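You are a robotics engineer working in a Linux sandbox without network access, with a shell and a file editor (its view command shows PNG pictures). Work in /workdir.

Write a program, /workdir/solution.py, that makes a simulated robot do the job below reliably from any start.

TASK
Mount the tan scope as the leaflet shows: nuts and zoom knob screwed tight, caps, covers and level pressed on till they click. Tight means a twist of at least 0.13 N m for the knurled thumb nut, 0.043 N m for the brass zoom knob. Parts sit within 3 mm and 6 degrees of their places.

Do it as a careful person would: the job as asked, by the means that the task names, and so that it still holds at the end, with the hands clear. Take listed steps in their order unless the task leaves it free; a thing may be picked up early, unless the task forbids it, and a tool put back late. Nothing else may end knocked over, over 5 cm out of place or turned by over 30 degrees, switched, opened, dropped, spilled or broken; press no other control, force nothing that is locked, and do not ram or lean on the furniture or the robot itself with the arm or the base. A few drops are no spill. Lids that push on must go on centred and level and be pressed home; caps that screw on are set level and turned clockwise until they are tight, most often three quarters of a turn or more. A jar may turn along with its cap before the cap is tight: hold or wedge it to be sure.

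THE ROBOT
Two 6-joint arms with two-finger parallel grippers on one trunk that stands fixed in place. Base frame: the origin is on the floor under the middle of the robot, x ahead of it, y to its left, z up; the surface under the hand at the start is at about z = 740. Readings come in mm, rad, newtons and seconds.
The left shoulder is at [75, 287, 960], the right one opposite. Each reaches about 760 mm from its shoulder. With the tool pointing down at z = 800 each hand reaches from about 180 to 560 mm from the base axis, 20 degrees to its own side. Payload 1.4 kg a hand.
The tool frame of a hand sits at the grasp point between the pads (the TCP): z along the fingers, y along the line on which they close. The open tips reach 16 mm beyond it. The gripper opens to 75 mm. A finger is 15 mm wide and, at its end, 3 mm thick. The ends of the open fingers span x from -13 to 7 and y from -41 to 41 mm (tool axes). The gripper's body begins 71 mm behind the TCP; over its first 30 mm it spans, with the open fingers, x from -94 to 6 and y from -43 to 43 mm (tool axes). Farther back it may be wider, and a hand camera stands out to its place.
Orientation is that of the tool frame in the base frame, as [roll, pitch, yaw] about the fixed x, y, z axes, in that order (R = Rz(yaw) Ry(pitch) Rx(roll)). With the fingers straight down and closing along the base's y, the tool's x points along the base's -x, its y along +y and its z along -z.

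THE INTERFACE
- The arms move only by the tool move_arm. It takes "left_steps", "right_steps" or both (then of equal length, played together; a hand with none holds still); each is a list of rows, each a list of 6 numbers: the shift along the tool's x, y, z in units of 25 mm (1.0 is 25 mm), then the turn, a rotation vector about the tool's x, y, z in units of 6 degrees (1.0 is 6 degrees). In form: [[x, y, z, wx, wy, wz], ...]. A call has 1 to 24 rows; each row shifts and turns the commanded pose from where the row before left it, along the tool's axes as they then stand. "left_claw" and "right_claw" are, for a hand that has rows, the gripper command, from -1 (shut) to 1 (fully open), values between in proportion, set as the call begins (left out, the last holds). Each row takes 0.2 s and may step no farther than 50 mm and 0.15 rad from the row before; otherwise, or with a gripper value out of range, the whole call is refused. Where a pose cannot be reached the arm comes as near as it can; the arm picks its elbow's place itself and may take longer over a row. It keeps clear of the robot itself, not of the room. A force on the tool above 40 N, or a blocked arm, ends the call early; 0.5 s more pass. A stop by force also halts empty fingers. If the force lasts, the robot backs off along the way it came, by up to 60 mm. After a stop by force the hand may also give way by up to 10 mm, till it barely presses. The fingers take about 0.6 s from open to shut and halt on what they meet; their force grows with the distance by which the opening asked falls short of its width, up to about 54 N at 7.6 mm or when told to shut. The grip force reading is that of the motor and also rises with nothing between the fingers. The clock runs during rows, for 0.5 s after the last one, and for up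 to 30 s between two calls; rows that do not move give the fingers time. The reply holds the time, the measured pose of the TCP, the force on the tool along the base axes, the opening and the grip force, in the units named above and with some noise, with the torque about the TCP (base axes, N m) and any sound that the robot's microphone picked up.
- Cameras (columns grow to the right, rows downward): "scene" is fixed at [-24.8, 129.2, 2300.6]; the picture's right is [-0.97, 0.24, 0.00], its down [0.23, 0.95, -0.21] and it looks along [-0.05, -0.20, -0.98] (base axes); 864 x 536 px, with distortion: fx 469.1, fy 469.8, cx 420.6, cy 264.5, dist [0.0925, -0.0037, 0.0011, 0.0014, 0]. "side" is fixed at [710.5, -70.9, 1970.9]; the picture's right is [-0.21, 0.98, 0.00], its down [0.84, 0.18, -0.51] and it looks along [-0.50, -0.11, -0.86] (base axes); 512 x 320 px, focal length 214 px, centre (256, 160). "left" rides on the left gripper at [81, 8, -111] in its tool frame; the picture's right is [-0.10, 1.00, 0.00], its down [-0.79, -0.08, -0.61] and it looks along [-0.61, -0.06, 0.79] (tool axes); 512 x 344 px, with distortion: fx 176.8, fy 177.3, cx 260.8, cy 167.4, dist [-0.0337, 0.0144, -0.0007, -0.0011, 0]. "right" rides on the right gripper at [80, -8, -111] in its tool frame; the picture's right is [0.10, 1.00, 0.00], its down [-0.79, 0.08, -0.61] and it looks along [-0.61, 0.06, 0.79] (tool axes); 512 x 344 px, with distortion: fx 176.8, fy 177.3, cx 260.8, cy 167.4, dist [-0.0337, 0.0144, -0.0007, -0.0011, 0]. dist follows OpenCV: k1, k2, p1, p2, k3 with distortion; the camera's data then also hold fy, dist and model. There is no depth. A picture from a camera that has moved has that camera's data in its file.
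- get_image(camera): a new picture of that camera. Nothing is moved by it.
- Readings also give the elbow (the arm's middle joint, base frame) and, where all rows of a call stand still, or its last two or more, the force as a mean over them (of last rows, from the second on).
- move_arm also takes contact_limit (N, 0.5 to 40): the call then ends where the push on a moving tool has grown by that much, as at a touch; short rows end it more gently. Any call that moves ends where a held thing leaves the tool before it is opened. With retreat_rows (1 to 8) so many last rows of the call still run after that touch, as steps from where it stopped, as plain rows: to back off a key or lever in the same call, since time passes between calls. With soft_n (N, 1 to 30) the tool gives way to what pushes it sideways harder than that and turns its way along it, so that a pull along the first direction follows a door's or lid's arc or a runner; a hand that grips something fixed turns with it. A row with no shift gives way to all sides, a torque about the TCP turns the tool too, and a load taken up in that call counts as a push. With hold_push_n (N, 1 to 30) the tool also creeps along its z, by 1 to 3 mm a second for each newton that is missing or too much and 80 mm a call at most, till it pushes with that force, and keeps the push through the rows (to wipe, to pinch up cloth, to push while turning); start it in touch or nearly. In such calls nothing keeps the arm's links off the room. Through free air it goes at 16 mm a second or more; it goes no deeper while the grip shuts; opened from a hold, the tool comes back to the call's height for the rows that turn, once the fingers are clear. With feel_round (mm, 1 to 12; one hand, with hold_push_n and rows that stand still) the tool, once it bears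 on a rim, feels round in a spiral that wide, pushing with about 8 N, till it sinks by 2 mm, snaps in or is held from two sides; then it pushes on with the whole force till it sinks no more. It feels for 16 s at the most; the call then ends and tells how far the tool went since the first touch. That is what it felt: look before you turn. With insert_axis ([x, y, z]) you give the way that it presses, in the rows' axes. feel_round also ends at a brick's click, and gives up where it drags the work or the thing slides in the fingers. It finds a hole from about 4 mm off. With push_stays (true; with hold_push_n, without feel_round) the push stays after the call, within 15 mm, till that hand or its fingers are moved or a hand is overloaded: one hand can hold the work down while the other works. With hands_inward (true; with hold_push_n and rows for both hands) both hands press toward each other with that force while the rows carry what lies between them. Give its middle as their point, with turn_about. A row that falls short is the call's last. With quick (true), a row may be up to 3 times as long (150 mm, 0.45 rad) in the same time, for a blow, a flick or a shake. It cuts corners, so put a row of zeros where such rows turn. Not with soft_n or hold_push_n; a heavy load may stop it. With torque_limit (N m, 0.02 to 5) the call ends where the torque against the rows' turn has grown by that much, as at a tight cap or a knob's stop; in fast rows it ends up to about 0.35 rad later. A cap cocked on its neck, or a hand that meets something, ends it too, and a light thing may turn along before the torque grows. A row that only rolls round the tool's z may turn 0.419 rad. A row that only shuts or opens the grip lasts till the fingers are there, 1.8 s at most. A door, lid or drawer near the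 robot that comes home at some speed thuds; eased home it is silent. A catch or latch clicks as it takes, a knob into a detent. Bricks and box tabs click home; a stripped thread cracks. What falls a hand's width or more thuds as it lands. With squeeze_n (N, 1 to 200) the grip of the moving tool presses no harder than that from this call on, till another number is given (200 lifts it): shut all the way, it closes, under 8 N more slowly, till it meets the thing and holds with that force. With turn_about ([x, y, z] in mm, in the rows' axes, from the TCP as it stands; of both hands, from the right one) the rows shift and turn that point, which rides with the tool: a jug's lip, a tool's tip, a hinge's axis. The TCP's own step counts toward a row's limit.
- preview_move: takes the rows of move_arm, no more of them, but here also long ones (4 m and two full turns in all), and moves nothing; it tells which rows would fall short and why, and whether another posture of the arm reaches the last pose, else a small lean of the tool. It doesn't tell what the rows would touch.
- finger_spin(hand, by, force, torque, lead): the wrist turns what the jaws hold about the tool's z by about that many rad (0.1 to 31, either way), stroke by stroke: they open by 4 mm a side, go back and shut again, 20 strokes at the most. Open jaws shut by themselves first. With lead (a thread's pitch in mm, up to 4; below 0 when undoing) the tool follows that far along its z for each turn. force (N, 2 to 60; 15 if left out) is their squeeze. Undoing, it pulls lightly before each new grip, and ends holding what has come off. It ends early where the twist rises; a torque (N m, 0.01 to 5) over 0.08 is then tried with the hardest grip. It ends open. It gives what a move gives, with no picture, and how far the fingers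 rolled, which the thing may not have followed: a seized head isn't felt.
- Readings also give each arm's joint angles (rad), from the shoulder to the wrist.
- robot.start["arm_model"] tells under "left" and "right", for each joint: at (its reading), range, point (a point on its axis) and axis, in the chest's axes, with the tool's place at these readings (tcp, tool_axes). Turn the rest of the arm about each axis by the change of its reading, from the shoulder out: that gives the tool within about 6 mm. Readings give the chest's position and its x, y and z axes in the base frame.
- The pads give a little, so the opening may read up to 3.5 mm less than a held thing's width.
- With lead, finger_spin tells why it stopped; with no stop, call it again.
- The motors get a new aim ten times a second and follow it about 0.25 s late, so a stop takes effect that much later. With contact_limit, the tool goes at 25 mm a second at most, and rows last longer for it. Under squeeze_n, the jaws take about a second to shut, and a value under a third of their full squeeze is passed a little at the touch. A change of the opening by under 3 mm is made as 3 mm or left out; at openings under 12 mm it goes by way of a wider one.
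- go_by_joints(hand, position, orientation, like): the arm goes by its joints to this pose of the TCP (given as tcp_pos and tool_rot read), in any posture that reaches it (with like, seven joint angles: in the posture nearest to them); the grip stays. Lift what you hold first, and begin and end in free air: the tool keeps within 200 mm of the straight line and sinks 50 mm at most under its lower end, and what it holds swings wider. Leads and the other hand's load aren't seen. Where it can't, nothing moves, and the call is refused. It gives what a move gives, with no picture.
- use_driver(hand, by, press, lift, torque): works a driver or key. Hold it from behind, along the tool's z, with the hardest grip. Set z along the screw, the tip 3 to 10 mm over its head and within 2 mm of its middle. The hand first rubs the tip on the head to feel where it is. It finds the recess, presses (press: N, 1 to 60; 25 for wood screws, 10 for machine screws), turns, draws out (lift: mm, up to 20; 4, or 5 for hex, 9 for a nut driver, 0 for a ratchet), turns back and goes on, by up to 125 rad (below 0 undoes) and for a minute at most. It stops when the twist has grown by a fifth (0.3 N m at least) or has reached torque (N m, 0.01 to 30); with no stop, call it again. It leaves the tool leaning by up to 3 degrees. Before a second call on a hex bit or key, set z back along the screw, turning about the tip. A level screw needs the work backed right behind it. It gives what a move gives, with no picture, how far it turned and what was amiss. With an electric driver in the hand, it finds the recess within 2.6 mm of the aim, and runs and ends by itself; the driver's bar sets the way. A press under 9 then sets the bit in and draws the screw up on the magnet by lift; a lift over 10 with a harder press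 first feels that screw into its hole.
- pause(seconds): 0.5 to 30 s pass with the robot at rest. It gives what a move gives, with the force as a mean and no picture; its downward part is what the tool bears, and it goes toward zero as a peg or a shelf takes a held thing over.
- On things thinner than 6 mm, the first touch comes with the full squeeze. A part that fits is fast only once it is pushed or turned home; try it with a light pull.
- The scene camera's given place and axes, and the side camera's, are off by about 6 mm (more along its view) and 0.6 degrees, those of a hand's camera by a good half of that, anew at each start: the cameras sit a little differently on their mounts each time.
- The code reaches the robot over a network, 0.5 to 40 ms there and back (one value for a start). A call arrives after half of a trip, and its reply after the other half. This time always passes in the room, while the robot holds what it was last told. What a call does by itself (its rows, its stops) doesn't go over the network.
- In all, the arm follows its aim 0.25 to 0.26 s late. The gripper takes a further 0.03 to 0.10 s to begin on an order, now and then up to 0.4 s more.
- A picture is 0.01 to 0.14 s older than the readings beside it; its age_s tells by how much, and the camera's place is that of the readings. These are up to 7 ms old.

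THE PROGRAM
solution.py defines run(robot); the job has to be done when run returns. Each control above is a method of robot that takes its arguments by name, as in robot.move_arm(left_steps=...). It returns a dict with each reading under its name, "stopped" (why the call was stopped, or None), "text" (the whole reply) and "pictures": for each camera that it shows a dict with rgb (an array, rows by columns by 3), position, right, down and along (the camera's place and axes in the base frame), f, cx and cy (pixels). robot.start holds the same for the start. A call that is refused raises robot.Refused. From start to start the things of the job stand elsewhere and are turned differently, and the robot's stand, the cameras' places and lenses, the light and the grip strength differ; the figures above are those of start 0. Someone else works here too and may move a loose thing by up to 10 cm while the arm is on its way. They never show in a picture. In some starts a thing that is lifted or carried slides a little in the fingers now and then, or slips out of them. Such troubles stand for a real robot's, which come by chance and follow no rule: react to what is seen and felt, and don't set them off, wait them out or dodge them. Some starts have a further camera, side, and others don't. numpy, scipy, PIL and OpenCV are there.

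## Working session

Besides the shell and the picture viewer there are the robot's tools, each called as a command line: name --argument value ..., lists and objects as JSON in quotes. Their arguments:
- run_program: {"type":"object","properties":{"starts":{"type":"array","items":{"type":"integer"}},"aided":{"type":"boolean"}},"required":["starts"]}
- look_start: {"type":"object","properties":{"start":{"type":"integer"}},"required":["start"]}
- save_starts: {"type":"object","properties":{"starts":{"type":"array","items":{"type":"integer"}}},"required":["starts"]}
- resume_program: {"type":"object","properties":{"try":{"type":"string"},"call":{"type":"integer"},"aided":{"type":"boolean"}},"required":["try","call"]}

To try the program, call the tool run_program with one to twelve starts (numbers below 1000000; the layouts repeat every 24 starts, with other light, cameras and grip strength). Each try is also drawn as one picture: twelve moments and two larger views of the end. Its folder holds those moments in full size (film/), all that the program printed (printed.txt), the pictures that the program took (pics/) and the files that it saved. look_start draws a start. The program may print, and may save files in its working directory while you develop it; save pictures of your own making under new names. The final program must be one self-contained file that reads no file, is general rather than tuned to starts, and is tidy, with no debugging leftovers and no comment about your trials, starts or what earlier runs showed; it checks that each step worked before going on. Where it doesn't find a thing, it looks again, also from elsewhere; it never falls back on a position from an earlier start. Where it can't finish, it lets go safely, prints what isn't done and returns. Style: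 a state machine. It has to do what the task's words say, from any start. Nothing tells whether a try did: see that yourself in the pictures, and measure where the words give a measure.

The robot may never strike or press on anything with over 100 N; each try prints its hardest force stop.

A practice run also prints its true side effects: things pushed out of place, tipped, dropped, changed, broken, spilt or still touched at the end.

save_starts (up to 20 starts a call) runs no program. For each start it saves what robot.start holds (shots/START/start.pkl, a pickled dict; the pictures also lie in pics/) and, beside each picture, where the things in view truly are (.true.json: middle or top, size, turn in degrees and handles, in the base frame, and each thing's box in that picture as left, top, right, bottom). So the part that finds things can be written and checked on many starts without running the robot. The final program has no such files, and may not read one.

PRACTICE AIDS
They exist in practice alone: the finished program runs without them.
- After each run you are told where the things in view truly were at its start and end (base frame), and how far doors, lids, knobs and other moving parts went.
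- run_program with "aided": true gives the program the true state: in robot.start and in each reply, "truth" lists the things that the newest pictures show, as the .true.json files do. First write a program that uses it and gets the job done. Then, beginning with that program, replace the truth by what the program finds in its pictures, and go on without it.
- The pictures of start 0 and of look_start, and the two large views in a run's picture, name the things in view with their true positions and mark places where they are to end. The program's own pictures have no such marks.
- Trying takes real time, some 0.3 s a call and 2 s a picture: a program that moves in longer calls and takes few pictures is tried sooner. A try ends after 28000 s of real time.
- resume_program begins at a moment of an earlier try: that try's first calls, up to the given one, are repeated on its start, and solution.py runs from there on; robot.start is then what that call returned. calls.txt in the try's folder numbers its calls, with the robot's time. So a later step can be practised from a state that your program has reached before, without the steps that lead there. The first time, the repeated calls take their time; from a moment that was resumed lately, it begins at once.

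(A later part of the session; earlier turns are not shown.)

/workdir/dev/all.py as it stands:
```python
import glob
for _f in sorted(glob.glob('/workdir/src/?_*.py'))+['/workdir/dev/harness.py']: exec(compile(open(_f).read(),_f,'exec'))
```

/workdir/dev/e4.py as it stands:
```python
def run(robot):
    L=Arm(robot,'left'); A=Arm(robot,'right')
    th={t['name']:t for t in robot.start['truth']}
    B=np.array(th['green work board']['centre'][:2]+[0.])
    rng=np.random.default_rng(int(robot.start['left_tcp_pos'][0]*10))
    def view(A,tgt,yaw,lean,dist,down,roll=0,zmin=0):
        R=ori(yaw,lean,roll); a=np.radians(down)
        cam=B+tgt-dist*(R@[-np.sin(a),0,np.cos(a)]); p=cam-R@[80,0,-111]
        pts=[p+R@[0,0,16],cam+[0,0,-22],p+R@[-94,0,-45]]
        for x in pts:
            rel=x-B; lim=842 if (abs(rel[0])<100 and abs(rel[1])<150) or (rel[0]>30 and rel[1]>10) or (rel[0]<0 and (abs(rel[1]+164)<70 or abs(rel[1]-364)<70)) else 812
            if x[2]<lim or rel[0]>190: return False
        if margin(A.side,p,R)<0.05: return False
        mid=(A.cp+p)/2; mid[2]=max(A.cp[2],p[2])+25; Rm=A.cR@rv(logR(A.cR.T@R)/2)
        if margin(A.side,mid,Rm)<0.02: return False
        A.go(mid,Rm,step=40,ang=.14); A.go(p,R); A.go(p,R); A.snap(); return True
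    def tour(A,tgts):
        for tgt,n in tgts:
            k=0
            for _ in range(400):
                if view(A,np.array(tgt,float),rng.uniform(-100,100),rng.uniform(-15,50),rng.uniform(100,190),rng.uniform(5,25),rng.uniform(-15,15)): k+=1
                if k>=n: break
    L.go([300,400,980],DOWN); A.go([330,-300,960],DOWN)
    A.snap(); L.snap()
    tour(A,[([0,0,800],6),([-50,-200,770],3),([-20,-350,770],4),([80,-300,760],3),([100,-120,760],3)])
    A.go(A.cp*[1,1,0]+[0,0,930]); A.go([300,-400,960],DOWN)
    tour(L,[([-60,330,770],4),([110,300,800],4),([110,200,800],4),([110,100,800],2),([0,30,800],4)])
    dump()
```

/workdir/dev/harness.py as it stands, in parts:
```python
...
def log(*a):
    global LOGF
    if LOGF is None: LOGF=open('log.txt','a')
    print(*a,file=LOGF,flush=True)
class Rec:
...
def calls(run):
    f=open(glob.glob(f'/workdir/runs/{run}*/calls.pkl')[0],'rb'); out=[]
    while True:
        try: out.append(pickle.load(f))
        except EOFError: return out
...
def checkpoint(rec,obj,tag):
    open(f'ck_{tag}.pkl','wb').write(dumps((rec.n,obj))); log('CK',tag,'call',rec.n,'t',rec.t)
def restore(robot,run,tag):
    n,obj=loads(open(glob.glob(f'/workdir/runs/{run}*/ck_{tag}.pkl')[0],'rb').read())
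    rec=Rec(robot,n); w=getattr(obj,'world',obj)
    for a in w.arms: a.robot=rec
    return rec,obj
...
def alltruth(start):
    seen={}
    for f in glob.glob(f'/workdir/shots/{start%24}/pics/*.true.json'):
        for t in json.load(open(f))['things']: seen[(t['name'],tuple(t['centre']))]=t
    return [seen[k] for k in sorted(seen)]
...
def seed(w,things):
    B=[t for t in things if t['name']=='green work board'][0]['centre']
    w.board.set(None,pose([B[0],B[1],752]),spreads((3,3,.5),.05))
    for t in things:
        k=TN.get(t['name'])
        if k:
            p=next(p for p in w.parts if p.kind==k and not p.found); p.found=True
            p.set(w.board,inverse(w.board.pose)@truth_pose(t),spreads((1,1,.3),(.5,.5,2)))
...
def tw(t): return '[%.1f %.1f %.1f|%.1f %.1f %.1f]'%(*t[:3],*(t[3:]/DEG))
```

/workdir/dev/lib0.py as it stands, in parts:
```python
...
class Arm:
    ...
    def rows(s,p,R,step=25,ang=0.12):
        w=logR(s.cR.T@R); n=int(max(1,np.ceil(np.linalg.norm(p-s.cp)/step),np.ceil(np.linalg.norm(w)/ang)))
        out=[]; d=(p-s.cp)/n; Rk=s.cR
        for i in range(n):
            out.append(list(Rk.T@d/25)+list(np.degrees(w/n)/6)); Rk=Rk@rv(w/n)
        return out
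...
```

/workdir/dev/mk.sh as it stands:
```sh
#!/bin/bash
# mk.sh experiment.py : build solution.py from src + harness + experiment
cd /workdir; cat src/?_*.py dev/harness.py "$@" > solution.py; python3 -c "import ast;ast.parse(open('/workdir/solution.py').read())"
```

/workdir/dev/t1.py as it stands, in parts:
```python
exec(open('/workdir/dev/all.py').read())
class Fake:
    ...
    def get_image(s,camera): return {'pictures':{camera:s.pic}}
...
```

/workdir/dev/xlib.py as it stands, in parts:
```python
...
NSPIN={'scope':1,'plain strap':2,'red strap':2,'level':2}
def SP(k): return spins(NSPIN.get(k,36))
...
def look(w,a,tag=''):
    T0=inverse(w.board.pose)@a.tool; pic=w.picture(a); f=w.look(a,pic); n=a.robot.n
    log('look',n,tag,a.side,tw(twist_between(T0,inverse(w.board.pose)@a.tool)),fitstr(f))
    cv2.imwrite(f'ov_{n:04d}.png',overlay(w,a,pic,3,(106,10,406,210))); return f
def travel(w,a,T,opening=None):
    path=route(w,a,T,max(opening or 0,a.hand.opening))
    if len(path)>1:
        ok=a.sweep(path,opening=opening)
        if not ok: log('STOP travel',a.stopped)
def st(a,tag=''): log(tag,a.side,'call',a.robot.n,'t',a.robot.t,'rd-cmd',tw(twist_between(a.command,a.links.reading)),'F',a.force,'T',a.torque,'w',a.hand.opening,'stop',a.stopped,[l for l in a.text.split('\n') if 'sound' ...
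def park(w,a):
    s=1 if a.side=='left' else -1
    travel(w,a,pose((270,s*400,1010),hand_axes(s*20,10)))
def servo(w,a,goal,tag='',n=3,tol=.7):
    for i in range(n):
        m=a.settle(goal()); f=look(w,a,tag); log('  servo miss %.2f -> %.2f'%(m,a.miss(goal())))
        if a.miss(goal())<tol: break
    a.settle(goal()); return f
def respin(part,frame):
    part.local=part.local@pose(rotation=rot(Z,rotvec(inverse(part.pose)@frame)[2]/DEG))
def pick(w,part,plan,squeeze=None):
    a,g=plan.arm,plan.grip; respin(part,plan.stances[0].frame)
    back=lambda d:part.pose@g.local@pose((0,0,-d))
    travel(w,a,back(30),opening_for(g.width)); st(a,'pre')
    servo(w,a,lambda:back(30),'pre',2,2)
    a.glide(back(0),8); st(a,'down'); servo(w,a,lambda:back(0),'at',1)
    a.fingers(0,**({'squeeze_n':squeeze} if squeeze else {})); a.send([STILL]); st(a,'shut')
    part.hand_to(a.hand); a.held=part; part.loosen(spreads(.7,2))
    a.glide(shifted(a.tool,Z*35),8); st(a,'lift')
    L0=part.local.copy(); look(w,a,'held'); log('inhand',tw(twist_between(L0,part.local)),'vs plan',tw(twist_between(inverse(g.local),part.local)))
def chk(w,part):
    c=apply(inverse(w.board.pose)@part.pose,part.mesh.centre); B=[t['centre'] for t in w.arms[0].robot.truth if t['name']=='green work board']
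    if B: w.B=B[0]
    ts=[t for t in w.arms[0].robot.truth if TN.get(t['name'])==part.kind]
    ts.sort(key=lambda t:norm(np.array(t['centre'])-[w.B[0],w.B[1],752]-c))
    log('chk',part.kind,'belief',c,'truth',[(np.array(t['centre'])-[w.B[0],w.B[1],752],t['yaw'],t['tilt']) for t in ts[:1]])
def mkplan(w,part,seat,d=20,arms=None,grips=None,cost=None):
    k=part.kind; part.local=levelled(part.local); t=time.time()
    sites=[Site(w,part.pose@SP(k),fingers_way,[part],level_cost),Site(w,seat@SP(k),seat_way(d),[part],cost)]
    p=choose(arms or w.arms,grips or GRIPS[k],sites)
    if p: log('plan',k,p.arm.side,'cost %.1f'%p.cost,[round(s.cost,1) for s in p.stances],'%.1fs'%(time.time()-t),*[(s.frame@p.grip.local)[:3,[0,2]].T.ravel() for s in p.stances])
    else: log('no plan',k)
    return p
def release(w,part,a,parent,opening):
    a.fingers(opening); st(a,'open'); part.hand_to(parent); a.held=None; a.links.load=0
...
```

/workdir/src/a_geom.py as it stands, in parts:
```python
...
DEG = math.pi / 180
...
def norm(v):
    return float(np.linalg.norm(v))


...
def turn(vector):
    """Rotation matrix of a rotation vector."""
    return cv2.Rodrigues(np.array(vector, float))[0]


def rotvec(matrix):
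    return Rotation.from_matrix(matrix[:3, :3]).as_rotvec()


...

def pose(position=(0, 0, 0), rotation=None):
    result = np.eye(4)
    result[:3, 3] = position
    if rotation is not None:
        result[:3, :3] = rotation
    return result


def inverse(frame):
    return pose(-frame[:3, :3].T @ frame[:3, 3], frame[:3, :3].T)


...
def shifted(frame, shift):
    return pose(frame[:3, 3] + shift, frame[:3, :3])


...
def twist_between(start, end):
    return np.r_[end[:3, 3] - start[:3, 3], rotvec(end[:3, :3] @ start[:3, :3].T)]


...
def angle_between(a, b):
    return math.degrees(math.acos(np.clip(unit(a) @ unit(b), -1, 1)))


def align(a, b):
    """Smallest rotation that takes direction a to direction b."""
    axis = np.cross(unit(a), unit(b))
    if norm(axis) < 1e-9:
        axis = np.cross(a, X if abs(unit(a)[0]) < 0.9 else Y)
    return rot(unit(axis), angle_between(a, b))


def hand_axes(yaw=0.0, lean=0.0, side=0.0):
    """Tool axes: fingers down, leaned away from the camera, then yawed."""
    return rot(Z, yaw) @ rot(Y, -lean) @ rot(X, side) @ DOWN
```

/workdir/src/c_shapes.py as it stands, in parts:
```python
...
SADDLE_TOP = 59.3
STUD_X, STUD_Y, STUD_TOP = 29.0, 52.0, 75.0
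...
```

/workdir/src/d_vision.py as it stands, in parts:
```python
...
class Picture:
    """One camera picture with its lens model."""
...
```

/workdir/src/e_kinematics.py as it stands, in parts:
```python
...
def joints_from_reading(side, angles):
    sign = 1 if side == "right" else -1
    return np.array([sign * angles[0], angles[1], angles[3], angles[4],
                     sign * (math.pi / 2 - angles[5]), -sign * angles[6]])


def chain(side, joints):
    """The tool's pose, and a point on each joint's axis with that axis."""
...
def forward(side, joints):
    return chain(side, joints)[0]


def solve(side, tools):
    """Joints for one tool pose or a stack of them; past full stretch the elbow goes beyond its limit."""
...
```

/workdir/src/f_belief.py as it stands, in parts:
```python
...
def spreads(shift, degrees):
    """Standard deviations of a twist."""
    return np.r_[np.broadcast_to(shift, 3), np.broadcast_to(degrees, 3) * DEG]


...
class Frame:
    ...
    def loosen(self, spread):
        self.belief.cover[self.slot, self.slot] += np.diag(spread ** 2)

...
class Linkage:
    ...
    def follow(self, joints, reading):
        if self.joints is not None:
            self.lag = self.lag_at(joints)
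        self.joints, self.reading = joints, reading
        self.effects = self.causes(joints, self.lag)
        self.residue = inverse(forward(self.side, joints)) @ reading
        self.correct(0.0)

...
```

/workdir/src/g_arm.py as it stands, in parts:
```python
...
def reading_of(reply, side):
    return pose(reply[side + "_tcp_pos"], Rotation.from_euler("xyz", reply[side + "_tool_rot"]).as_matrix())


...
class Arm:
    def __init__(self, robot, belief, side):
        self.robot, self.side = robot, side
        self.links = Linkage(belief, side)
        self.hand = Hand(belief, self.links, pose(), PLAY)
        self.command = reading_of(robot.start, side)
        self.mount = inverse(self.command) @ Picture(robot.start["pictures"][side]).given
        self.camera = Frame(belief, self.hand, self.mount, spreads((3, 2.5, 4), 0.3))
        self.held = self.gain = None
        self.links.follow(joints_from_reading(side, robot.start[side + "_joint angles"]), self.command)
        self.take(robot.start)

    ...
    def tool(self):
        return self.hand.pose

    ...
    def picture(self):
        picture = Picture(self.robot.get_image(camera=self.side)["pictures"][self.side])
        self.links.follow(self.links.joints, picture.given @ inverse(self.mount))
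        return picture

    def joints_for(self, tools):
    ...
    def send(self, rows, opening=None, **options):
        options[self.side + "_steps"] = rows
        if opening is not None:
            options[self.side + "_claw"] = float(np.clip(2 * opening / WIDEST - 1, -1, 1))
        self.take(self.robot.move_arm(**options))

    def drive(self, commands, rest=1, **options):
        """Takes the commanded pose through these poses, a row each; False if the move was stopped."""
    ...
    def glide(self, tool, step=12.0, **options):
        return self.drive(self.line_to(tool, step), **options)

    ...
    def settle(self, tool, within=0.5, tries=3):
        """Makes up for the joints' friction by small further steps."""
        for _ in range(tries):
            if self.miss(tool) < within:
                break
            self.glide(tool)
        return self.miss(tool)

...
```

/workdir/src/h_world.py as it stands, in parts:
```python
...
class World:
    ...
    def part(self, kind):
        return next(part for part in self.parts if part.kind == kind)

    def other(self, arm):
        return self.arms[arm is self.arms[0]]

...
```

View /tmp/m.png

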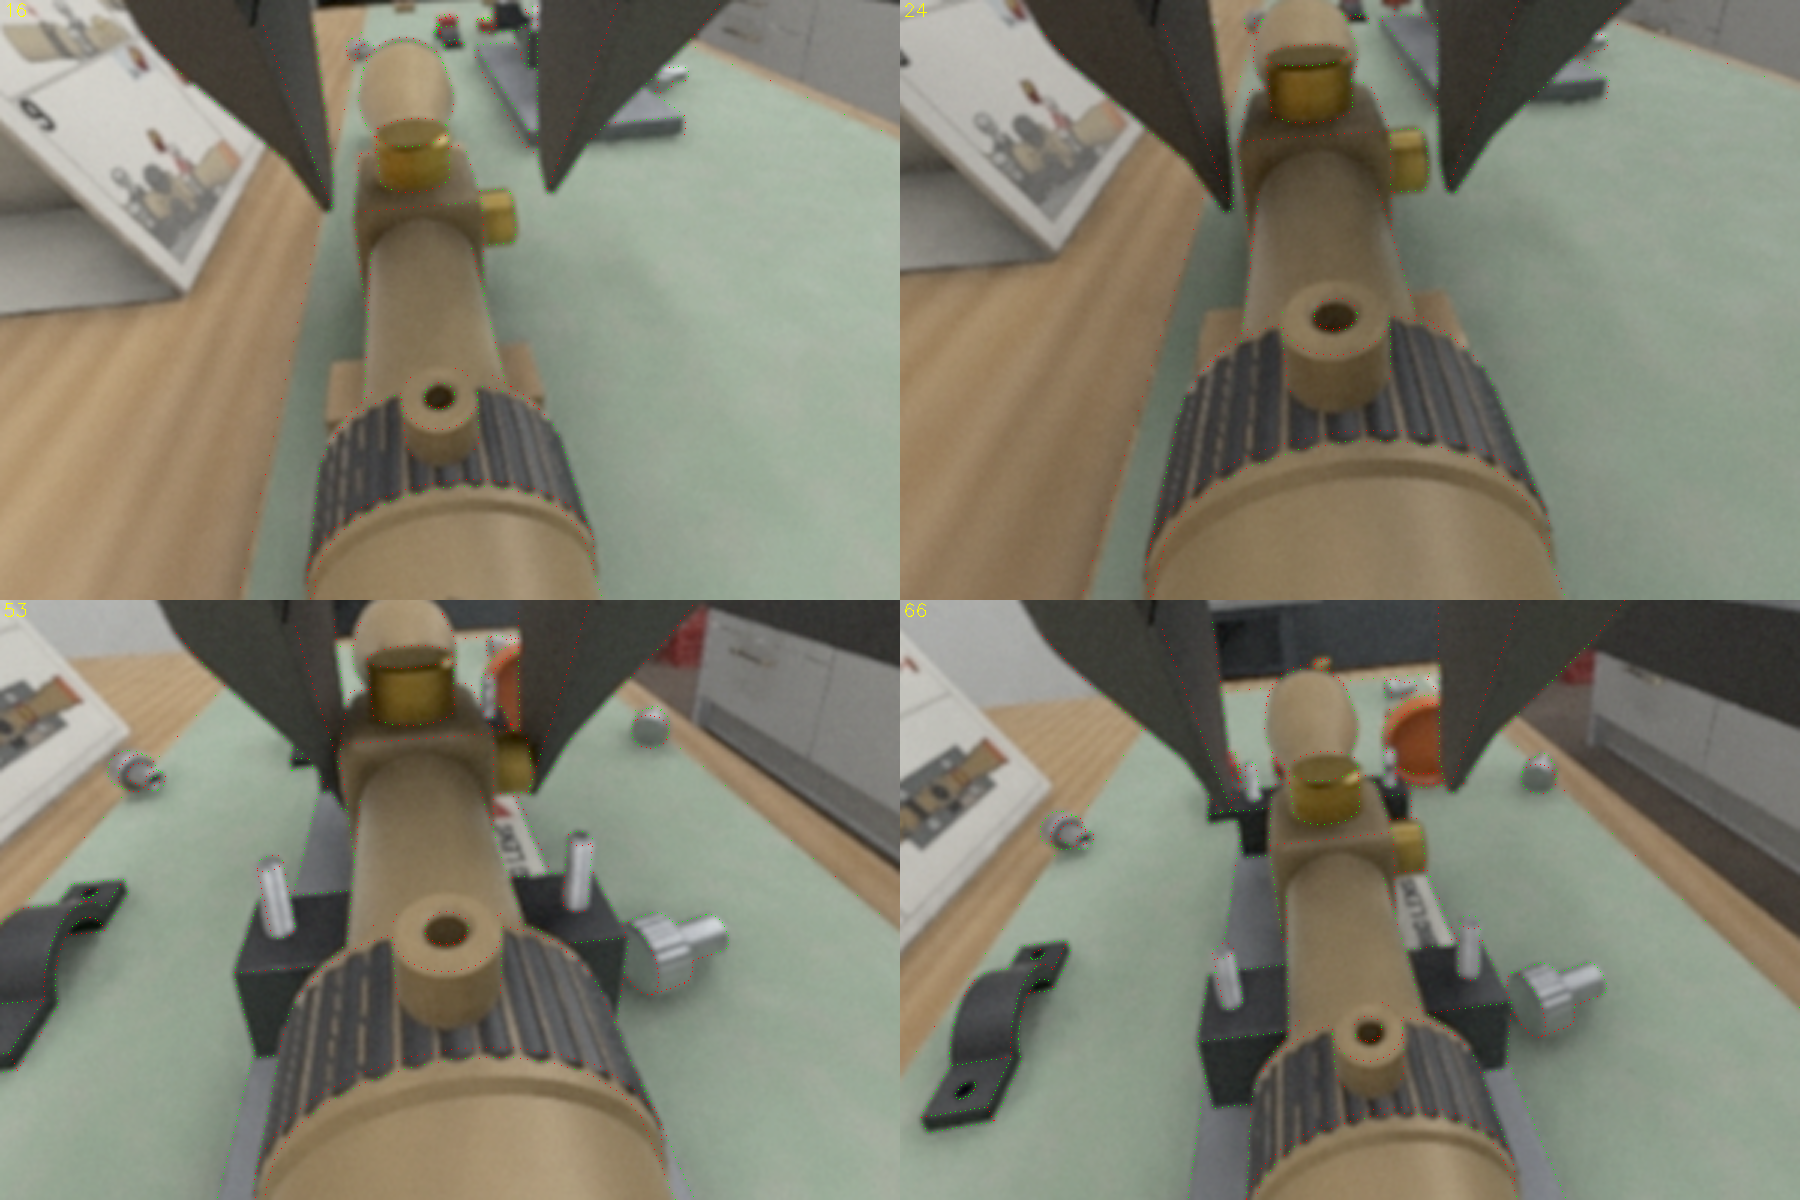

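```bash
cd /workdir; export OMP_NUM_THREADS=1; cat > dev/t2.py <<'EOF'
exec(open('/workdir/dev/all.py').read())
C=calls('009'); last=C[0][3]
np.set_printoptions(precision=4)
print(C[13][3]['pictures']['left']['along'],C[13][3]['pictures']['left']['position'],repr(C[12][3]['left_tcp_pos']),repr(C[12][3]['left_tool_rot']),repr(C[12][3]['left_joint angles']))
np.set_printoptions(precision=2)
for n,name,kw,d in C:
    if name=='move_arm': last=d
    for s in ('left',):
        if s in d.get('pictures',{}) and (n<70 or n>94):
            M=inverse(reading_of(last,s))@Picture(d['pictures'][s]).given; q=joints_from_reading(s,last[s+'_joint angles']); F=forward(s,q)
            M2=inverse(F)@Picture(d['pictures'][s]).given
            print(n,M[:3,3],rotvec(M)/DEG,'| fk',M2[:3,3],rotvec(M2)/DEG, tw(twist_between(F,reading_of(last,s))),last['left_gripper_width'])
EOF
python3 dev/t2.py
```

```text
[-0.0857 -0.9345 -0.3455] [547.2 286.1 870. ] [536.0, 159.0, 818.3] [3.14, 0.56, 1.541] [0.187, 0.939, 0.0, 1.11, 0.991, 1.018, -1.386]
0 [  80.56    8.19 -111.69] [-28.42 -31.33  91.72] | fk [  80.78    8.35 -112.  ] [-28.43 -31.23  91.73] [-0.3 0.3 0.2|0.1 0.1 0.0] 75.1
2 [  80.51    8.18 -111.58] [-28.31 -31.28  91.77] | fk [  80.36    7.92 -111.25] [-28.35 -31.25  91.68] [0.2 -0.1 -0.3|0.0 -0.0 0.1] 75.1
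3 [  80.5     8.09 -111.48] [-28.34 -31.29  91.75] | fk [  80.36    7.82 -111.15] [-28.38 -31.26  91.67] [0.2 -0.1 -0.3|0.0 -0.0 0.1] 75.1
13 [  80.46    7.59 -111.45] [-28.47 -31.41  91.62] | fk [  80.95    7.28 -111.54] [-28.38 -31.39  91.48] [-0.3 0.5 -0.3|0.1 0.1 0.1] 60.9
16 [  80.55    7.78 -111.57] [-28.45 -31.46  91.59] | fk [  80.52    7.59 -111.59] [-28.37 -31.4   91.56] [-0.2 0.1 -0.1|0.1 0.0 0.0] 60.9
24 [  80.17    7.81 -111.66] [-28.35 -31.37  91.61] | fk [  80.69    7.99 -111.45] [-28.44 -31.37  91.67] [0.2 0.3 -0.4|-0.0 -0.1 -0.0] 60.9
31 [  80.24    7.51 -111.79] [-28.47 -31.35  91.68] | fk [  80.06    7.96 -111.94] [-28.47 -31.37  91.68] [0.4 -0.1 0.2|-0.0 0.0 -0.0] 49.9
37 [  80.06    7.89 -111.49] [-28.39 -31.4   91.7 ] | fk [  79.99    7.85 -111.7 ] [-28.45 -31.41  91.65] [0.1 -0.0 0.3|-0.1 0.0 0.1] 49.9
41 [  80.49    7.49 -111.52] [-28.45 -31.38  91.67] | fk [  80.03    7.51 -111.5 ] [-28.47 -31.41  91.64] [0.0 -0.4 0.3|-0.0 0.0 0.0] 49.9
45 [  80.44    7.73 -111.42] [-28.38 -31.49  91.65] | fk [  80.82    7.55 -111.2 ] [-28.34 -31.35  91.59] [0.0 0.3 -0.6|0.1 0.0 0.1] 49.9
53 [  80.43    7.73 -111.59] [-28.37 -31.38  91.65] | fk [  80.23    7.9  -111.59] [-28.48 -31.41  91.69] [0.2 -0.3 0.3|-0.1 -0.1 0.0] 49.9
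63 [  80.2     7.62 -111.38] [-28.36 -31.39  91.67] | fk [  80.42    7.9  -111.44] [-28.43 -31.41  91.65] [0.4 0.1 0.1|-0.1 -0.0 0.0] 49.9
66 [  80.58    7.71 -111.45] [-28.37 -31.41  91.62] | fk [  79.75    7.68 -111.47] [-28.46 -31.39  91.76] [0.0 -0.7 0.5|-0.0 -0.1 -0.0] 61.8
68 [  80.58    7.71 -111.45] [-28.39 -31.4   91.61] | fk [  80.16    7.57 -111.59] [-28.42 -31.37  91.71] [-0.1 -0.3 0.3|-0.0 -0.1 -0.0] 61.8
96 [  80.19    7.78 -111.77] [-28.33 -31.43  91.66] | fk [  80.01    7.28 -111.76] [-28.39 -31.45  91.58] [-0.4 -0.2 0.2|-0.0 0.0 0.1] 61.8
98 [  79.93    7.71 -111.59] [-28.44 -31.41  91.64] | fk [  80.08    7.6  -111.54] [-28.46 -31.41  91.59] [-0.1 0.1 -0.1|-0.0 0.0 0.0] 61.8
```

```bash
cd /workdir; export OMP_NUM_THREADS=1; cat > dev/t3.py <<'EOF'
exec(open('/workdir/dev/all.py').read())
C=calls(sys.argv[1]); s=sys.argv[2]; cmd=reading_of(C[0][3],s); qc0=solve(s,cmd); qr0=qc0
np.set_printoptions(precision=1,linewidth=220,formatter={'float':lambda x:'%6.1f'%x})
for n,name,kw,d in C:
    if name=='move_arm' and s+'_steps' in kw:
        for r in kw[s+'_steps']: cmd=cmd@pose(np.array(r[:3])*25,turn(np.array(r[3:])*6*DEG))
        qc=solve(s,cmd); qr=solve(s,reading_of(d,s)); 
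        print('%3d'%n,len(kw[s+'_steps']),'dc',np.clip((qc-qc0)*1000,-999,999),'dr',np.clip((qr-qr0)*1000,-999,999),'err',(qr-qc)*1000); qc0,qr0=qc,qr
EOF
python3 dev/t3.py 009 left
```

```text
  1 6 dc [ -72.8  435.6 -326.5  -56.9  -41.8   70.1] dr [ -73.2  436.8 -331.3  -55.0  -40.3   69.4] err [  -0.4    1.2   -4.8    1.9    1.5   -0.7]
  4 12 dc [ 996.4 -693.3  629.2 -122.0   -7.6 -666.6] dr [ 993.8 -689.3  631.3 -125.8   -6.4 -664.7] err [  -3.1    5.2   -2.7   -2.0    2.8    1.2]
  9 20 dc [-650.2  999.0 -673.7 -336.4 -497.1 -999.0] dr [-652.4  999.0 -676.3 -335.6 -496.5 -999.0] err [  -5.3    1.3   -5.2   -1.1    3.4    9.9]
 10 2 dc [  12.5   -0.9    5.3    1.0   -4.1  -10.1] dr [  14.1   -3.1   14.9   -4.4   -3.3  -13.3] err [  -3.7   -0.9    4.4   -6.5    4.3    6.8]
 11 2 dc [  -6.6    1.9   -9.2    5.0   -0.9    4.7] dr [  -4.6   -0.8   -6.5    4.1    0.5    1.3] err [  -1.7   -3.7    7.1   -7.4    5.7    3.4]
 12 2 dc [  -3.7    2.9   -2.8    1.0   -1.4    3.3] dr [  -3.1    7.5  -16.7    8.9   -3.0    2.8] err [  -1.1    1.0   -6.8    0.6    4.1    2.9]
 14 2 dc [  -9.3   21.2  -43.3   33.2    2.6    8.0] dr [  -8.0   15.8  -32.7   24.4    0.7   10.5] err [   0.1   -4.4    3.9   -8.2    2.2    5.5]
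 15 2 dc [  -1.5    3.5   -7.2    7.5   -1.0   -2.0] dr [  -1.1   -0.0   -0.8    1.4   -0.1   -1.1] err [   0.6   -7.9   10.3  -14.3    3.1    6.4]
 17 2 dc [  -0.8    6.9  -11.8    7.9    4.5   -0.0] dr [   2.0   17.5  -29.6   28.5   -1.7   -8.6] err [   3.4    2.6   -7.5    6.3   -3.0   -2.2]
 18 2 dc [  -2.5  -10.7   17.8  -18.7    3.7    9.0] dr [  -5.2  -10.1   20.1  -21.4    6.8   12.2] err [   0.7    3.2   -5.2    3.5    0.1    1.0]
 19 2 dc [   9.5   -0.8   -1.9    2.5   -4.8   -4.8] dr [   8.4   -1.9    1.2   -0.6   -4.7   -7.4] err [  -0.5    2.2   -2.1    0.5    0.1   -1.6]
 20 5 dc [ -35.4   44.2   21.9  -81.9    5.8   37.9] dr [ -31.5   36.8   34.1  -91.4    0.3   34.8] err [   3.4   -5.2   10.2   -9.0   -5.4   -4.7]
 21 2 dc [  -3.6    7.2  -11.6    9.0    5.5    2.9] dr [  -5.8   11.1  -20.4   15.1    6.0    1.2] err [   1.2   -1.4    1.4   -3.0   -5.0   -6.4]
 22 2 dc [   9.1   -4.1    9.2   -6.3   -0.8    1.6] dr [   7.4    0.8    4.9   -5.0    2.7    7.8] err [  -0.4    3.5   -2.9   -1.7   -1.4   -0.3]
 23 2 dc [   1.6   -4.9    4.4   -1.4   -5.1   -7.7] dr [   2.9   -5.4    7.3   -5.5   -4.3   -1.6] err [   0.9    3.1    0.1   -5.8   -0.7    5.9]
 25 2 dc [  -8.7   -0.1   -3.9    2.5    4.6   -6.0] dr [  -8.1    0.0   -8.9    7.7    3.5   -7.8] err [   1.5    3.2   -5.0   -0.5   -1.8    4.1]
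 26 2 dc [  -1.4   -0.1    4.2   -2.8    1.0    4.6] dr [  -1.8   -0.9    3.4   -2.4   -0.0   -0.2] err [   1.1    2.4   -5.9   -0.1   -2.8   -0.7]
 27 2 dc [   1.5    0.8    0.8   -0.4    0.9    4.9] dr [   0.5   -1.0    6.5   -2.8    5.4    8.5] err [   0.2    0.5   -0.2   -2.4    1.7    2.9]
 28 1 dc [   0.0    0.0    0.0    0.0    0.0    0.0] dr [   1.5    6.3  -11.6    4.6    0.2   -3.4] err [   1.6    6.8  -11.9    2.2    1.9   -0.5]
 29 1 dc [   0.0    0.0    0.0    0.0    0.0    0.0] dr [   0.2   -0.1    0.1    0.1   -0.0   -0.2] err [   1.8    6.7  -11.8    2.2    1.9   -0.7]
 30 6 dc [   0.0  -41.3  -64.8  105.8    0.0   -0.0] dr [  -2.1  -30.8  -62.8  121.9   11.2    0.8] err [  -0.3   17.3   -9.8   18.4   13.1    0.1]
 32 4 dc [   0.0  -23.9  -82.6  101.7   -0.3    0.0] dr [  -0.5  -26.8  -78.4   97.6    5.8    1.8] err [  -0.7   14.4   -5.6   14.2   19.2    1.9]
 33 11 dc [-491.3  -56.4  155.9 -326.7  113.9  529.1] dr [-489.0  -62.7  162.5 -316.0  107.5  524.1] err [   1.5    8.1    0.9   24.9   12.7   -3.1]
 34 2 dc [  -1.2  -10.9    7.3  -30.7  -10.6    2.4] dr [   0.5   -5.4    6.0  -28.1   -8.7    1.8] err [   3.2   13.6   -0.3   27.4   14.6   -3.8]
 35 2 dc [  -1.6   -6.6    2.2   -2.2   -1.9    0.2] dr [  -3.4   -3.3   -3.8    3.0    2.1    5.5] err [   1.4   16.8   -6.4   32.6   18.6    1.5]
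 36 2 dc [   6.1   -2.9    5.7   -5.1   -4.3   -6.9] dr [   5.6   -7.8   13.2   -9.8   -6.9   -5.0] err [   0.9   11.9    1.2   27.8   16.0    3.4]
 38 2 dc [   5.7   15.0  -20.7   11.1   -3.9   -4.7] dr [   3.6    2.2   -6.0   -0.1   -0.6   -3.3] err [  -1.1   -0.8   15.9   16.6   19.2    4.8]
 39 2 dc [   1.0   13.3  -16.4   12.6   -3.8   -0.8] dr [  -0.8   16.1  -23.4   17.7    0.5    0.0] err [  -2.8    2.0    8.8   21.8   23.6    5.7]
 40 2 dc [   1.8   -3.2    8.3   -6.0   -4.3   -0.8] dr [   3.5    0.5    1.3   -1.9  -10.8   -0.7] err [  -1.1    5.6    1.8   25.9   17.1    5.8]
 42 2 dc [  -1.2   -1.1    5.1   -3.4    5.4   -1.4] dr [  -1.2    4.7   -3.7    4.6    4.8   -2.7] err [  -1.1   11.5   -7.0   33.9   16.5    4.5]
 43 2 dc [  -5.2   -8.2   13.5  -11.0    0.2    4.4] dr [  -4.5   -4.0    7.4   -4.5    0.8    2.6] err [  -0.4   15.7  -13.2   40.4   17.1    2.6]
 44 2 dc [  -0.8   -4.5    6.5   -6.7   -0.4    1.9] dr [  -0.9  -10.2   23.1  -18.2    0.6   -1.4] err [  -0.5   10.1    3.4   28.8   18.2   -0.6]
 46 2 dc [   4.2    6.2  -19.4   12.6    0.5    2.9] dr [   5.0    7.2  -29.9   16.2   -2.6    1.6] err [   0.2   11.0   -7.0   32.4   15.0   -1.9]
 47 2 dc [   0.5   -1.1   11.1   -3.5    1.0    1.8] dr [   0.4   -2.5   22.7  -12.2   -0.4    4.2] err [   0.2    9.6    4.6   23.7   13.6    0.5]
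 48 2 dc [   0.1    0.5  -10.2    8.2    1.5   -3.8] dr [  -0.1    1.5  -14.4   12.3    0.9   -4.8] err [  -0.0   10.6    0.4   27.8   13.0   -0.4]
 49 5 dc [  -0.6   27.7   49.2  -78.0    1.0    2.4] dr [  -1.4   27.2   44.8  -72.7    0.5    1.5] err [  -0.8   10.2   -4.0   33.1   12.5   -1.4]
 50 2 dc [   1.2   -2.9   10.7   -8.1    0.7   -0.4] dr [   1.7   -3.6   18.8  -15.4    4.3    0.5] err [  -0.3    9.4    4.1   25.8   16.1   -0.4]
 51 2 dc [  -1.1    0.2   -7.3    7.0   -2.7    0.3] dr [  -2.4    2.5  -11.4    8.8   -1.3    0.4] err [  -1.6   11.8    0.0   27.5   17.6   -0.3]
 52 2 dc [   2.0   -2.2    4.0   -1.7   -1.4    0.1] dr [   3.9   -3.6    6.0   -4.0   -1.5    2.4] err [   0.2   10.4    2.0   25.1   17.5    1.9]
 54 2 dc [  -3.5    2.1   -5.0    3.9    0.7   -5.1] dr [  -3.7    1.2   -5.3    6.4    1.2   -7.1] err [   0.0    9.4    1.7   27.6   18.0   -0.1]
 55 2 dc [  -2.8    0.7    0.8   -2.0   -0.7    4.4] dr [  -1.4    0.1    1.7   -3.7   -1.4    6.2] err [   1.4    8.8    2.6   25.9   17.2    1.7]
 56 2 dc [  -1.5    0.6   -0.8    1.7    0.4   -3.0] dr [  -1.6   -1.1    4.5   -2.5   -0.9    1.0] err [   1.3    7.1    7.9   21.8   15.9    5.7]
 57 2 dc [  -0.0    2.1    2.5   -5.0    0.1    0.1] dr [  -1.0   -0.4    3.1   -5.1    0.7    0.9] err [   0.4    4.6    8.5   21.6   16.4    6.6]
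 58 2 dc [  -0.0    2.2    2.5   -5.0    0.1    0.1] dr [   1.0    1.0   -0.6    0.1   -0.3   -1.0] err [   1.4    3.4    5.4   26.7   16.0    5.5]
 59 2 dc [  -0.0    2.2    2.4   -4.9    0.1    0.1] dr [  -1.4    0.5    2.7   -5.3    0.5    0.3] err [   0.1    1.8    5.7   26.3   16.3    5.7]
 60 2 dc [  -0.0    2.2    2.4   -4.9    0.1    0.1] dr [   0.7    4.6    1.6   -8.2    0.4   -1.6] err [   0.9    4.2    4.9   23.0   16.6    4.1]
 61 2 dc [  -0.0    2.2    2.3   -4.9    0.1    0.1] dr [  -0.9    0.4    3.4   -5.6   -1.1   -2.0] err [   0.0    2.4    6.0   22.3   15.3    2.0]
 62 2 dc [  -0.0    2.3    2.3   -4.9    0.1    0.1] dr [   0.2    3.3   -3.5    0.9    0.6    3.0] err [   0.3    3.4    0.2   28.1   15.8    5.0]
 64 1 dc [   0.0    0.0    0.0    0.0    0.0    0.0] dr [   0.6    1.1   -7.2  -14.0   -9.9   -1.1] err [   0.8    4.5   -7.0   14.0    6.0    3.9]
 65 5 dc [  40.4 -110.2   50.3   79.4  -13.8  -38.4] dr [  38.0 -109.9   54.9   60.3  -18.1  -41.4] err [  -1.5    4.8   -2.4   -5.0    1.7    1.0]
 67 2 dc [   1.6   -2.5    4.5   -1.3   -0.6   -1.7] dr [   0.5   -2.5    2.4    0.4   -0.2   -0.6] err [  -2.6    4.8   -4.6   -3.4    2.1    2.1]
 69 2 dc [   1.6   -2.6    4.5   -1.1   -0.6   -1.7] dr [   3.6   -1.8    3.5    3.9   -1.6   -3.8] err [  -0.7    5.6   -5.6    1.6    1.0    0.0]
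 71 2 dc [   1.6   -2.5    4.4   -1.1   -0.6   -1.7] dr [   2.0   -4.3    7.5   -2.3   -0.7   -2.1] err [  -0.3    3.8   -2.4    0.4    0.8   -0.4]
 73 2 dc [  -1.6    2.5   -4.4    1.1    0.6    1.7] dr [  -0.7    1.3   -5.4    1.5   -0.6    0.0] err [   0.6    2.6   -3.4    0.8   -0.4   -2.1]
 75 2 dc [  -1.6    2.6   -4.5    1.1    0.6    1.7] dr [  -0.5    3.4   -8.3    3.5    1.1    0.2] err [   1.8    3.4   -7.2    3.1    0.2   -3.6]
 77 2 dc [  -1.6    2.6   -4.5    1.2    0.6    1.7] dr [  -3.4   -0.6    1.2   -1.2    0.5    1.4] err [   0.0    0.2   -1.5    0.8    0.1   -3.8]
 79 2 dc [  -1.6    2.6   -4.5    1.2    0.6    1.7] dr [  -0.3    3.8   -5.7    0.3   -1.4    0.9] err [   1.4    1.4   -2.7   -0.1   -1.8   -4.6]
 81 2 dc [   1.6   -2.6    4.5   -1.2   -0.6   -1.7] dr [   0.4   -1.7    4.0   -1.2    1.7   -0.0] err [   0.2    2.3   -3.2   -0.1    0.4   -2.9]
 83 2 dc [   1.3    3.7   -6.6    3.5   -0.4   -1.4] dr [   2.1    2.5   -4.8    1.8   -2.2   -1.6] err [   1.0    1.1   -1.4   -1.8   -1.4   -3.2]
 85 2 dc [   1.3    3.7   -6.6    3.5   -0.4   -1.4] dr [   0.5    1.7   -4.2    1.9    0.5   -0.2] err [   0.3   -0.9    1.1   -3.4   -0.5   -2.0]
 87 2 dc [   1.3    3.7   -6.7    3.6   -0.4   -1.3] dr [   0.6    5.6  -12.2    8.2    1.3    0.4] err [  -0.4    1.0   -4.4    1.2    1.3   -0.2]
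 89 2 dc [  -1.3   -3.7    6.7   -3.6    0.4    1.3] dr [  -0.7   -0.7    4.7   -0.9   -2.4   -0.8] err [   0.2    4.0   -6.4    3.9   -1.5   -2.3]
 91 2 dc [  -1.3   -3.7    6.6   -3.5    0.4    1.4] dr [  -1.9   -6.1   15.6   -9.1    2.2    3.2] err [  -0.5    1.6    2.5   -1.6    0.3   -0.5]
 93 2 dc [  -1.3   -3.7    6.6   -3.5    0.4    1.4] dr [  -0.9   -0.6   -2.1    1.9    0.6    0.3] err [  -0.1    4.7   -6.1    3.8    0.4   -1.6]
 95 2 dc [  -1.3   -3.7    6.5   -3.5    0.4    1.4] dr [  -0.5   -2.6    7.1   -3.8   -0.5    0.1] err [   0.7    5.7   -5.6    3.5   -0.5   -2.8]
 97 2 dc [   1.3    3.7   -6.5    3.5   -0.4   -1.4] dr [   1.7    1.3   -4.3    3.0    0.1   -1.5] err [   1.2    3.3   -3.4    3.0    0.0   -2.9]
```

```bash
cd /workdir; python3 - <<'EOF'
s=open('src/g_arm.py').read()
s=s.replace('''        picture = Picture(self.robot.get_image(camera=self.side)["pictures"][self.side])
        self.links.follow(self.links.joints, picture.given @ inverse(self.mount))
        return picture
''','''        return Picture(self.robot.get_image(camera=self.side)["pictures"][self.side])
''')
open('src/g_arm.py','w').write(s)
EOF
cat > dev/x2.py <<'EOF'
def run(robot):
    rec=Rec(robot); w=World(rec); a=w.arms[1]; seed(w,alltruth(1))
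    travel(w,a,pose((430,-120,900),hand_axes(20,15)))
    def test(tag,rows,n=8,**kw):
        E=[]; t=time.time(); t0=rec.t
        for i in range(n):
            r=rows(i)
            for x in r: a.command=a.command@pose(np.array(x[:3])*25,turn(np.array(x[3:])*6*DEG))
            a.send(r,**kw); E.append(twist_between(a.command,a.links.reading))
        E=np.array(E); log(tag,'real %.1f sim %.1f'%(time.time()-t,rec.t-t0),'mean',tw(E.mean(0)),'sd',tw(E.std(0))); log('   x',E[:,0],'y',E[:,1],'z',E[:,2])
    S=[0]*6
    test('still',lambda i:[S])
    test('tiny',lambda i:[[0,0,.001,0,0,0]])
    test('tiny x8',lambda i:[[0,0,.001,0,0,0]]*8)
    test('z1',lambda i:[[0,0,.04,0,0,0]])
    test('z-1 rest4',lambda i:[[0,0,-.04,0,0,0]]+[S]*4)
    test('z1 limit',lambda i:[[0,0,.04,0,0,0]],contact_limit=20)
    test('z -.1x10',lambda i:[[0,0,-.004,0,0,0]]*10)
    test('y+-5',lambda i:[[0,.2*(-1)**i,0,0,0,0]]+[S])
    test('y 5 and back',lambda i:[[0,.2,0,0,0,0],S,[0,-.2,0,0,0,0],S])
    test('z 10 and back',lambda i:[[0,0,-.4,0,0,0],S,[0,0,.2,0,0,0],[0,0,.1,0,0,0],[0,0,.1,0,0,0],S])
    test('still6',lambda i:[S]*6,4)
EOF
dev/mk.sh dev/xlib.py dev/x2.py
```

```text
(no output)
```

run_program --starts '[1]' --aided true

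```text
start 1: the program ran to its end; ended at 115 s after 85 calls; force stops 0; side effects: none; picture: runs/010_start1/film.png
truly, at the start (base frame, mm): tan scope middle [540.0, 135.0, 789.0], turned -90.0 degrees; plain ring strap middle [553.0, -84.0, 762.0], turned -178.0 degrees; ring strap with red seat middle [491.0, -254.0, 765.0], turned 4.0 degrees; knurled thumb nut middle [357.0, -60.0, 762.0], turned 103.0 degrees; knurled thumb nut middle [287.0, -225.0, 762.0], turned -31.0 degrees; knurled thumb nut middle [335.0, -427.0, 762.0], turned 100.0 degrees; knurled thumb nut middle [574.0, -206.0, 762.0], turned 53.0 degrees; red spirit level middle [443.0, -267.0, 761.0], turned -73.0 degrees; brass zoom knob middle [410.0, -450.0, 776.0], turned -90.0 degrees; large turret cap middle [317.0, 219.0, 762.0], turned 180.0 degrees; small turret cap middle [360.0, 201.0, 766.0], turned -90.0 degrees; big lens cover middle [356.0, -244.0, 781.0], turned 0.0 degrees; small lens cover middle [371.0, 284.0, 775.0], turned 0.0 degrees; scope mount jig middle [430.0, -80.0, 789.0], turned -90.0 degrees; green work board middle [430.0, -80.0, 761.0], turned -90.0 degrees
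truly, at the end (base frame, mm): tan scope middle [540.0, 135.0, 789.0], turned -90.0 degrees; plain ring strap middle [553.0, -84.0, 762.0], turned -178.0 degrees; ring strap with red seat middle [491.0, -254.0, 765.0], turned 4.0 degrees; knurled thumb nut middle [357.0, -60.0, 762.0], turned 103.0 degrees; knurled thumb nut middle [287.0, -225.0, 762.0], turned -31.0 degrees; knurled thumb nut middle [335.0, -427.0, 762.0], turned 100.0 degrees; knurled thumb nut middle [574.0, -206.0, 762.0], turned 53.0 degrees; red spirit level middle [443.0, -267.0, 761.0], turned -73.0 degrees; brass zoom knob middle [410.0, -450.0, 776.0], turned -90.0 degrees; large turret cap middle [317.0, 219.0, 762.0], turned 180.0 degrees; small turret cap middle [360.0, 201.0, 766.0], turned -90.0 degrees; big lens cover middle [356.0, -244.0, 781.0], turned 0.0 degrees; small lens cover middle [371.0, 284.0, 775.0], turned 0.0 degrees; scope mount jig middle [430.0, -80.0, 789.0], turned -90.0 degrees; green work board middle [430.0, -80.0, 761.0], turned -90.0 degrees; scope leaflet middle [730.0, -107.0, 873.0], turned -90.0 degrees
```

```bash
cd /workdir; cat runs/010*/log.txt
```

```text
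still real 6.6 sim 5.8 mean [-1.3 -0.4 -0.1|0.0 -0.0 0.2] sd [0.0 0.0 0.0|0.0 0.0 0.0]
   x [-1.21 -1.31 -1.31 -1.31 -1.31 -1.31 -1.31 -1.31] y [-0.36 -0.36 -0.36 -0.36 -0.36 -0.36 -0.36 -0.36] z [-0.02 -0.02 -0.02 -0.12 -0.12 -0.12 -0.12 -0.12]
tiny real 6.1 sim 5.9 mean [-1.4 -0.4 -0.1|-0.0 -0.0 0.2] sd [0.1 0.0 0.0|0.0 0.0 0.0]
   x [-1.32 -1.32 -1.33 -1.34 -1.44 -1.45 -1.46 -1.46] y [-0.36 -0.36 -0.37 -0.37 -0.37 -0.37 -0.38 -0.38] z [-0.1  -0.07 -0.05 -0.13 -0.1  -0.08 -0.05 -0.03]
tiny x8 real 18.7 sim 17.0 mean [-1.7 -0.5 0.8|-0.0 0.0 0.2] sd [0.1 0.1 0.4|0.0 0.0 0.0]
   x [-1.51 -1.57 -1.62 -1.67 -1.72 -1.78 -1.83 -1.88] y [-0.4  -0.42 -0.44 -0.56 -0.58 -0.6  -0.62 -0.64] z [0.16 0.35 0.55 0.74 0.83 1.02 1.21 1.41]
z1 real 5.9 sim 5.8 mean [-1.4 -0.2 2.7|0.0 -0.0 0.2] sd [0.2 0.3 0.6|0.0 0.1 0.1]
   x [-1.64 -1.4  -1.17 -1.83 -1.29 -1.45 -1.01 -1.48] y [-0.13 -0.73  0.27 -0.03 -0.22 -0.32 -0.32 -0.12] z [1.87 2.33 2.39 2.65 3.01 3.97 2.83 2.29]
z-1 rest4 real 12.0 sim 12.2 mean [-0.1 0.1 1.0|-0.0 0.0 0.1] sd [0.5 0.3 0.3|0.0 0.0 0.0]
   x [-1.01 -0.75 -0.29 -0.03  0.13  0.1   0.36  0.32] y [-0.02 -0.02 -0.02  0.47  0.07  0.67  0.07 -0.24] z [1.53 0.77 0.71 0.65 0.99 1.03 1.17 1.41]
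z1 limit real 7.7 sim 5.8 mean [-1.2 -0.4 2.7|-0.0 0.0 0.1] sd [0.6 0.3 0.4|0.0 0.1 0.0]
   x [-0.04 -0.5  -1.07 -1.73 -1.89 -1.45 -1.21 -1.78] y [-0.33  0.17 -0.23 -0.93 -0.82 -0.42 -0.22 -0.52] z [2.17 2.93 2.29 2.15 3.11 3.37 2.93 2.69]
z -.1x10 real 22.3 sim 20.2 mean [-0.5 0.1 1.3|0.0 -0.0 0.1] sd [0.4 0.3 0.3|0.0 0.1 0.0]
   x [-1.21 -0.15  0.21 -0.83 -0.57 -0.6  -0.24 -0.48] y [-0.12  0.18  0.18  0.17  0.67 -0.23  0.17 -0.34] z [1.63 1.37 1.81 1.15 1.19 0.93 0.97 1.01]
y+-5 real 8.2 sim 7.4 mean [-0.8 -0.0 2.1|0.0 0.0 0.1] sd [0.4 0.2 0.6|0.1 0.1 0.1]
   x [-0.76 -0.88 -0.46 -1.18 -0.86 -1.58 -0.16 -0.88] y [-0.33 -0.24  0.07  0.26 -0.23  0.16 -0.13  0.26] z [1.8  1.31 2.4  1.81 2.1  1.91 3.3  2.51]
y 5 and back real 12.6 sim 10.6 mean [-1.2 -0.2 2.0|-0.1 0.1 -0.0] sd [0.6 0.7 0.3|0.1 0.0 0.0]
   x [-0.68 -1.08 -0.88 -0.38 -0.88 -1.48 -1.88 -2.48] y [ 0.26  0.16  0.46  0.16 -1.24 -0.94 -0.74  0.56] z [2.21 2.01 2.31 2.51 1.51 1.61 1.91 1.81]
z 10 and back real 14.9 sim 13.8 mean [-1.0 -0.6 2.9|-0.1 -0.0 -0.0] sd [0.2 0.2 0.5|0.0 0.0 0.0]
   x [-1.48 -0.78 -1.18 -0.98 -0.98 -0.78 -0.88 -1.28] y [-0.64 -0.54 -0.74 -0.24 -0.54 -0.84 -0.74 -0.44] z [2.01 3.41 2.41 2.41 3.41 2.91 3.21 3.11]
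still6 real 8.6 sim 7.0 mean [-1.4 -0.4 2.9|-0.1 -0.0 0.1] sd [0.1 0.1 0.1|0.0 0.0 0.0]
   x [-1.28 -1.38 -1.38 -1.58] y [-0.44 -0.44 -0.44 -0.24] z [3.01 2.91 2.91 2.71]
```

```bash
cd /workdir; export OMP_NUM_THREADS=1; cat > dev/t4.py <<'EOF'
exec(open('/workdir/dev/all.py').read())
E=[];T=[]
for run,s in [a.split(':') for a in sys.argv[1:]]:
  C=calls(run); cmd=reading_of(C[0][3],s)
  for n,name,kw,d in C:
    if name=='move_arm' and s+'_steps' in kw:
        for r in kw[s+'_steps']: cmd=cmd@pose(np.array(r[:3])*25,turn(np.array(r[3:])*6*DEG))
        if d['stopped']: break
        R=reading_of(d,s); qc=solve(s,cmd); qr=solve(s,R); _,pts,ax=chain(s,qr)
        tau=np.cross(ax,R[:3,3]-pts)@np.array(d[s+'_contact_force'])/1000+ax@np.array(d[s+'_torque'])
        E.append(qr-qc); T.append(tau)
E=np.array(E);T=np.array(T)
for j in range(6):
    k=np.polyfit(E[:,j],T[:,j],1); print(j,'k',k,'res',np.std(T[:,j]-np.polyval(k,E[:,j])),'sd',T[:,j].std(), 'rev k',1/np.polyfit(T[:,j],E[:,j],1)[0])
EOF
python3 dev/t4.py 009:left 010:right
```

```text
0 k [16.05 -0.01] res 0.3110849460796755 sd 0.3116653513977223 rev k 4314.578207043027
1 k [132.37   0.61] res 0.8212591291276575 sd 1.1725551648168604 rev k 259.8434109952134
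2 k [7.86 0.27] res 0.9655225295491885 sd 0.9664931012686149 rev k 3914.796023116526
3 k [10.74 -0.03] res 0.552523836244987 sd 0.5640396291471599 rev k 265.6223812029728
4 k [12.84  0.  ] res 0.11318969375323752 sd 0.1409574056367944 rev k 36.14221210380394
5 k [0.06 0.  ] res 0.08616153259002472 sd 0.08616168231415541 rev k 17502.4407274046
```

```bash
cd /workdir; python3 - <<'EOF'
s=open('dev/xlib.py').read()
s=s.replace('''def pick(w,part,plan,squeeze=None):''','''def pick(w,part,plan,squeeze=200):''')
s=s.replace("servo(w,a,lambda:back(30),'pre',2,2)","look(w,a,'pre')")
s=s.replace("a.glide(back(0),8); st(a,'down'); servo(w,a,lambda:back(0),'at',1)","a.glide(back(12),8); look(w,a,'mid'); a.glide(back(0),6); a.settle(back(0),1.2,2); st(a,'down')")
s=s.replace("m=a.settle(goal()); f=look","m=a.settle(goal(),.9,2); f=look").replace("tol=.7","tol=1.2").replace("    a.settle(goal()); return f","    a.settle(goal(),.8,3); return f")
s+='''
def offs(part,seat):
    L=inverse(seat)@part.pose; return 'off %s tilt %.1f'%(L[:3,3],angle_between(L[:3,2],Z))
def nearest(part,seat):
    if part.kind in NSPIN:
        return min((seat@s for s in SP(part.kind)),key=lambda T:norm(rotvec(inverse(T)@part.pose)))
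    return pose(seat[:3,3],align(part.pose[:3,2],seat[:3,2])@part.pose[:3,:3])
def carry(w,p,plan,seat,d):
    a=plan.arm; S=inverse(seat())@plan.stances[1].frame
    goal=lambda d:seat()@pose((0,0,d))@S@inverse(p.local)
    travel(w,a,goal(d+10)); st(a,'hover'); look(w,a,'hover')
    servo(w,a,lambda:goal(d),'near',2); chk(w,p); log('  ',offs(p,seat())); return goal
'''
open('dev/xlib.py','w').write(s)
EOF
cat > dev/x3.py <<'EOF'
def run(robot):
    rec,w=restore(robot,'009','scope'); park(w,w.arms[0])
    for k,y in (('red strap',-STUD_Y),('plain strap',STUD_Y)):
        p=w.part(k); seat=lambda:w.jig.pose@pose((0,y,SADDLE_TOP))
        plan=mkplan(w,p,seat()@pose((0,0,4)),20); a=plan.arm; park(w,w.other(a))
        pick(w,p,plan); chk(w,p)
        goal=carry(w,p,plan,seat,18)
        for i in range(5):
            a.drive([shifted(a.command,-Z*3)]); st(a,'d'); log('  ',offs(p,seat()))
        look(w,a,'down'); chk(w,p)
        release(w,p,a,w.jig,34); p.local[2,3]=SADDLE_TOP; a.glide(a.tool@pose((0,0,-30))); p.loosen(spreads(1,2)); look(w,a,'after'); chk(w,p); log('  ',offs(p,seat()))
        checkpoint(rec,w,k[:3])
    park(w,a); checkpoint(rec,w,'straps')
EOF
dev/mk.sh dev/xlib.py dev/x3.py
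```

```text
(no output)
```

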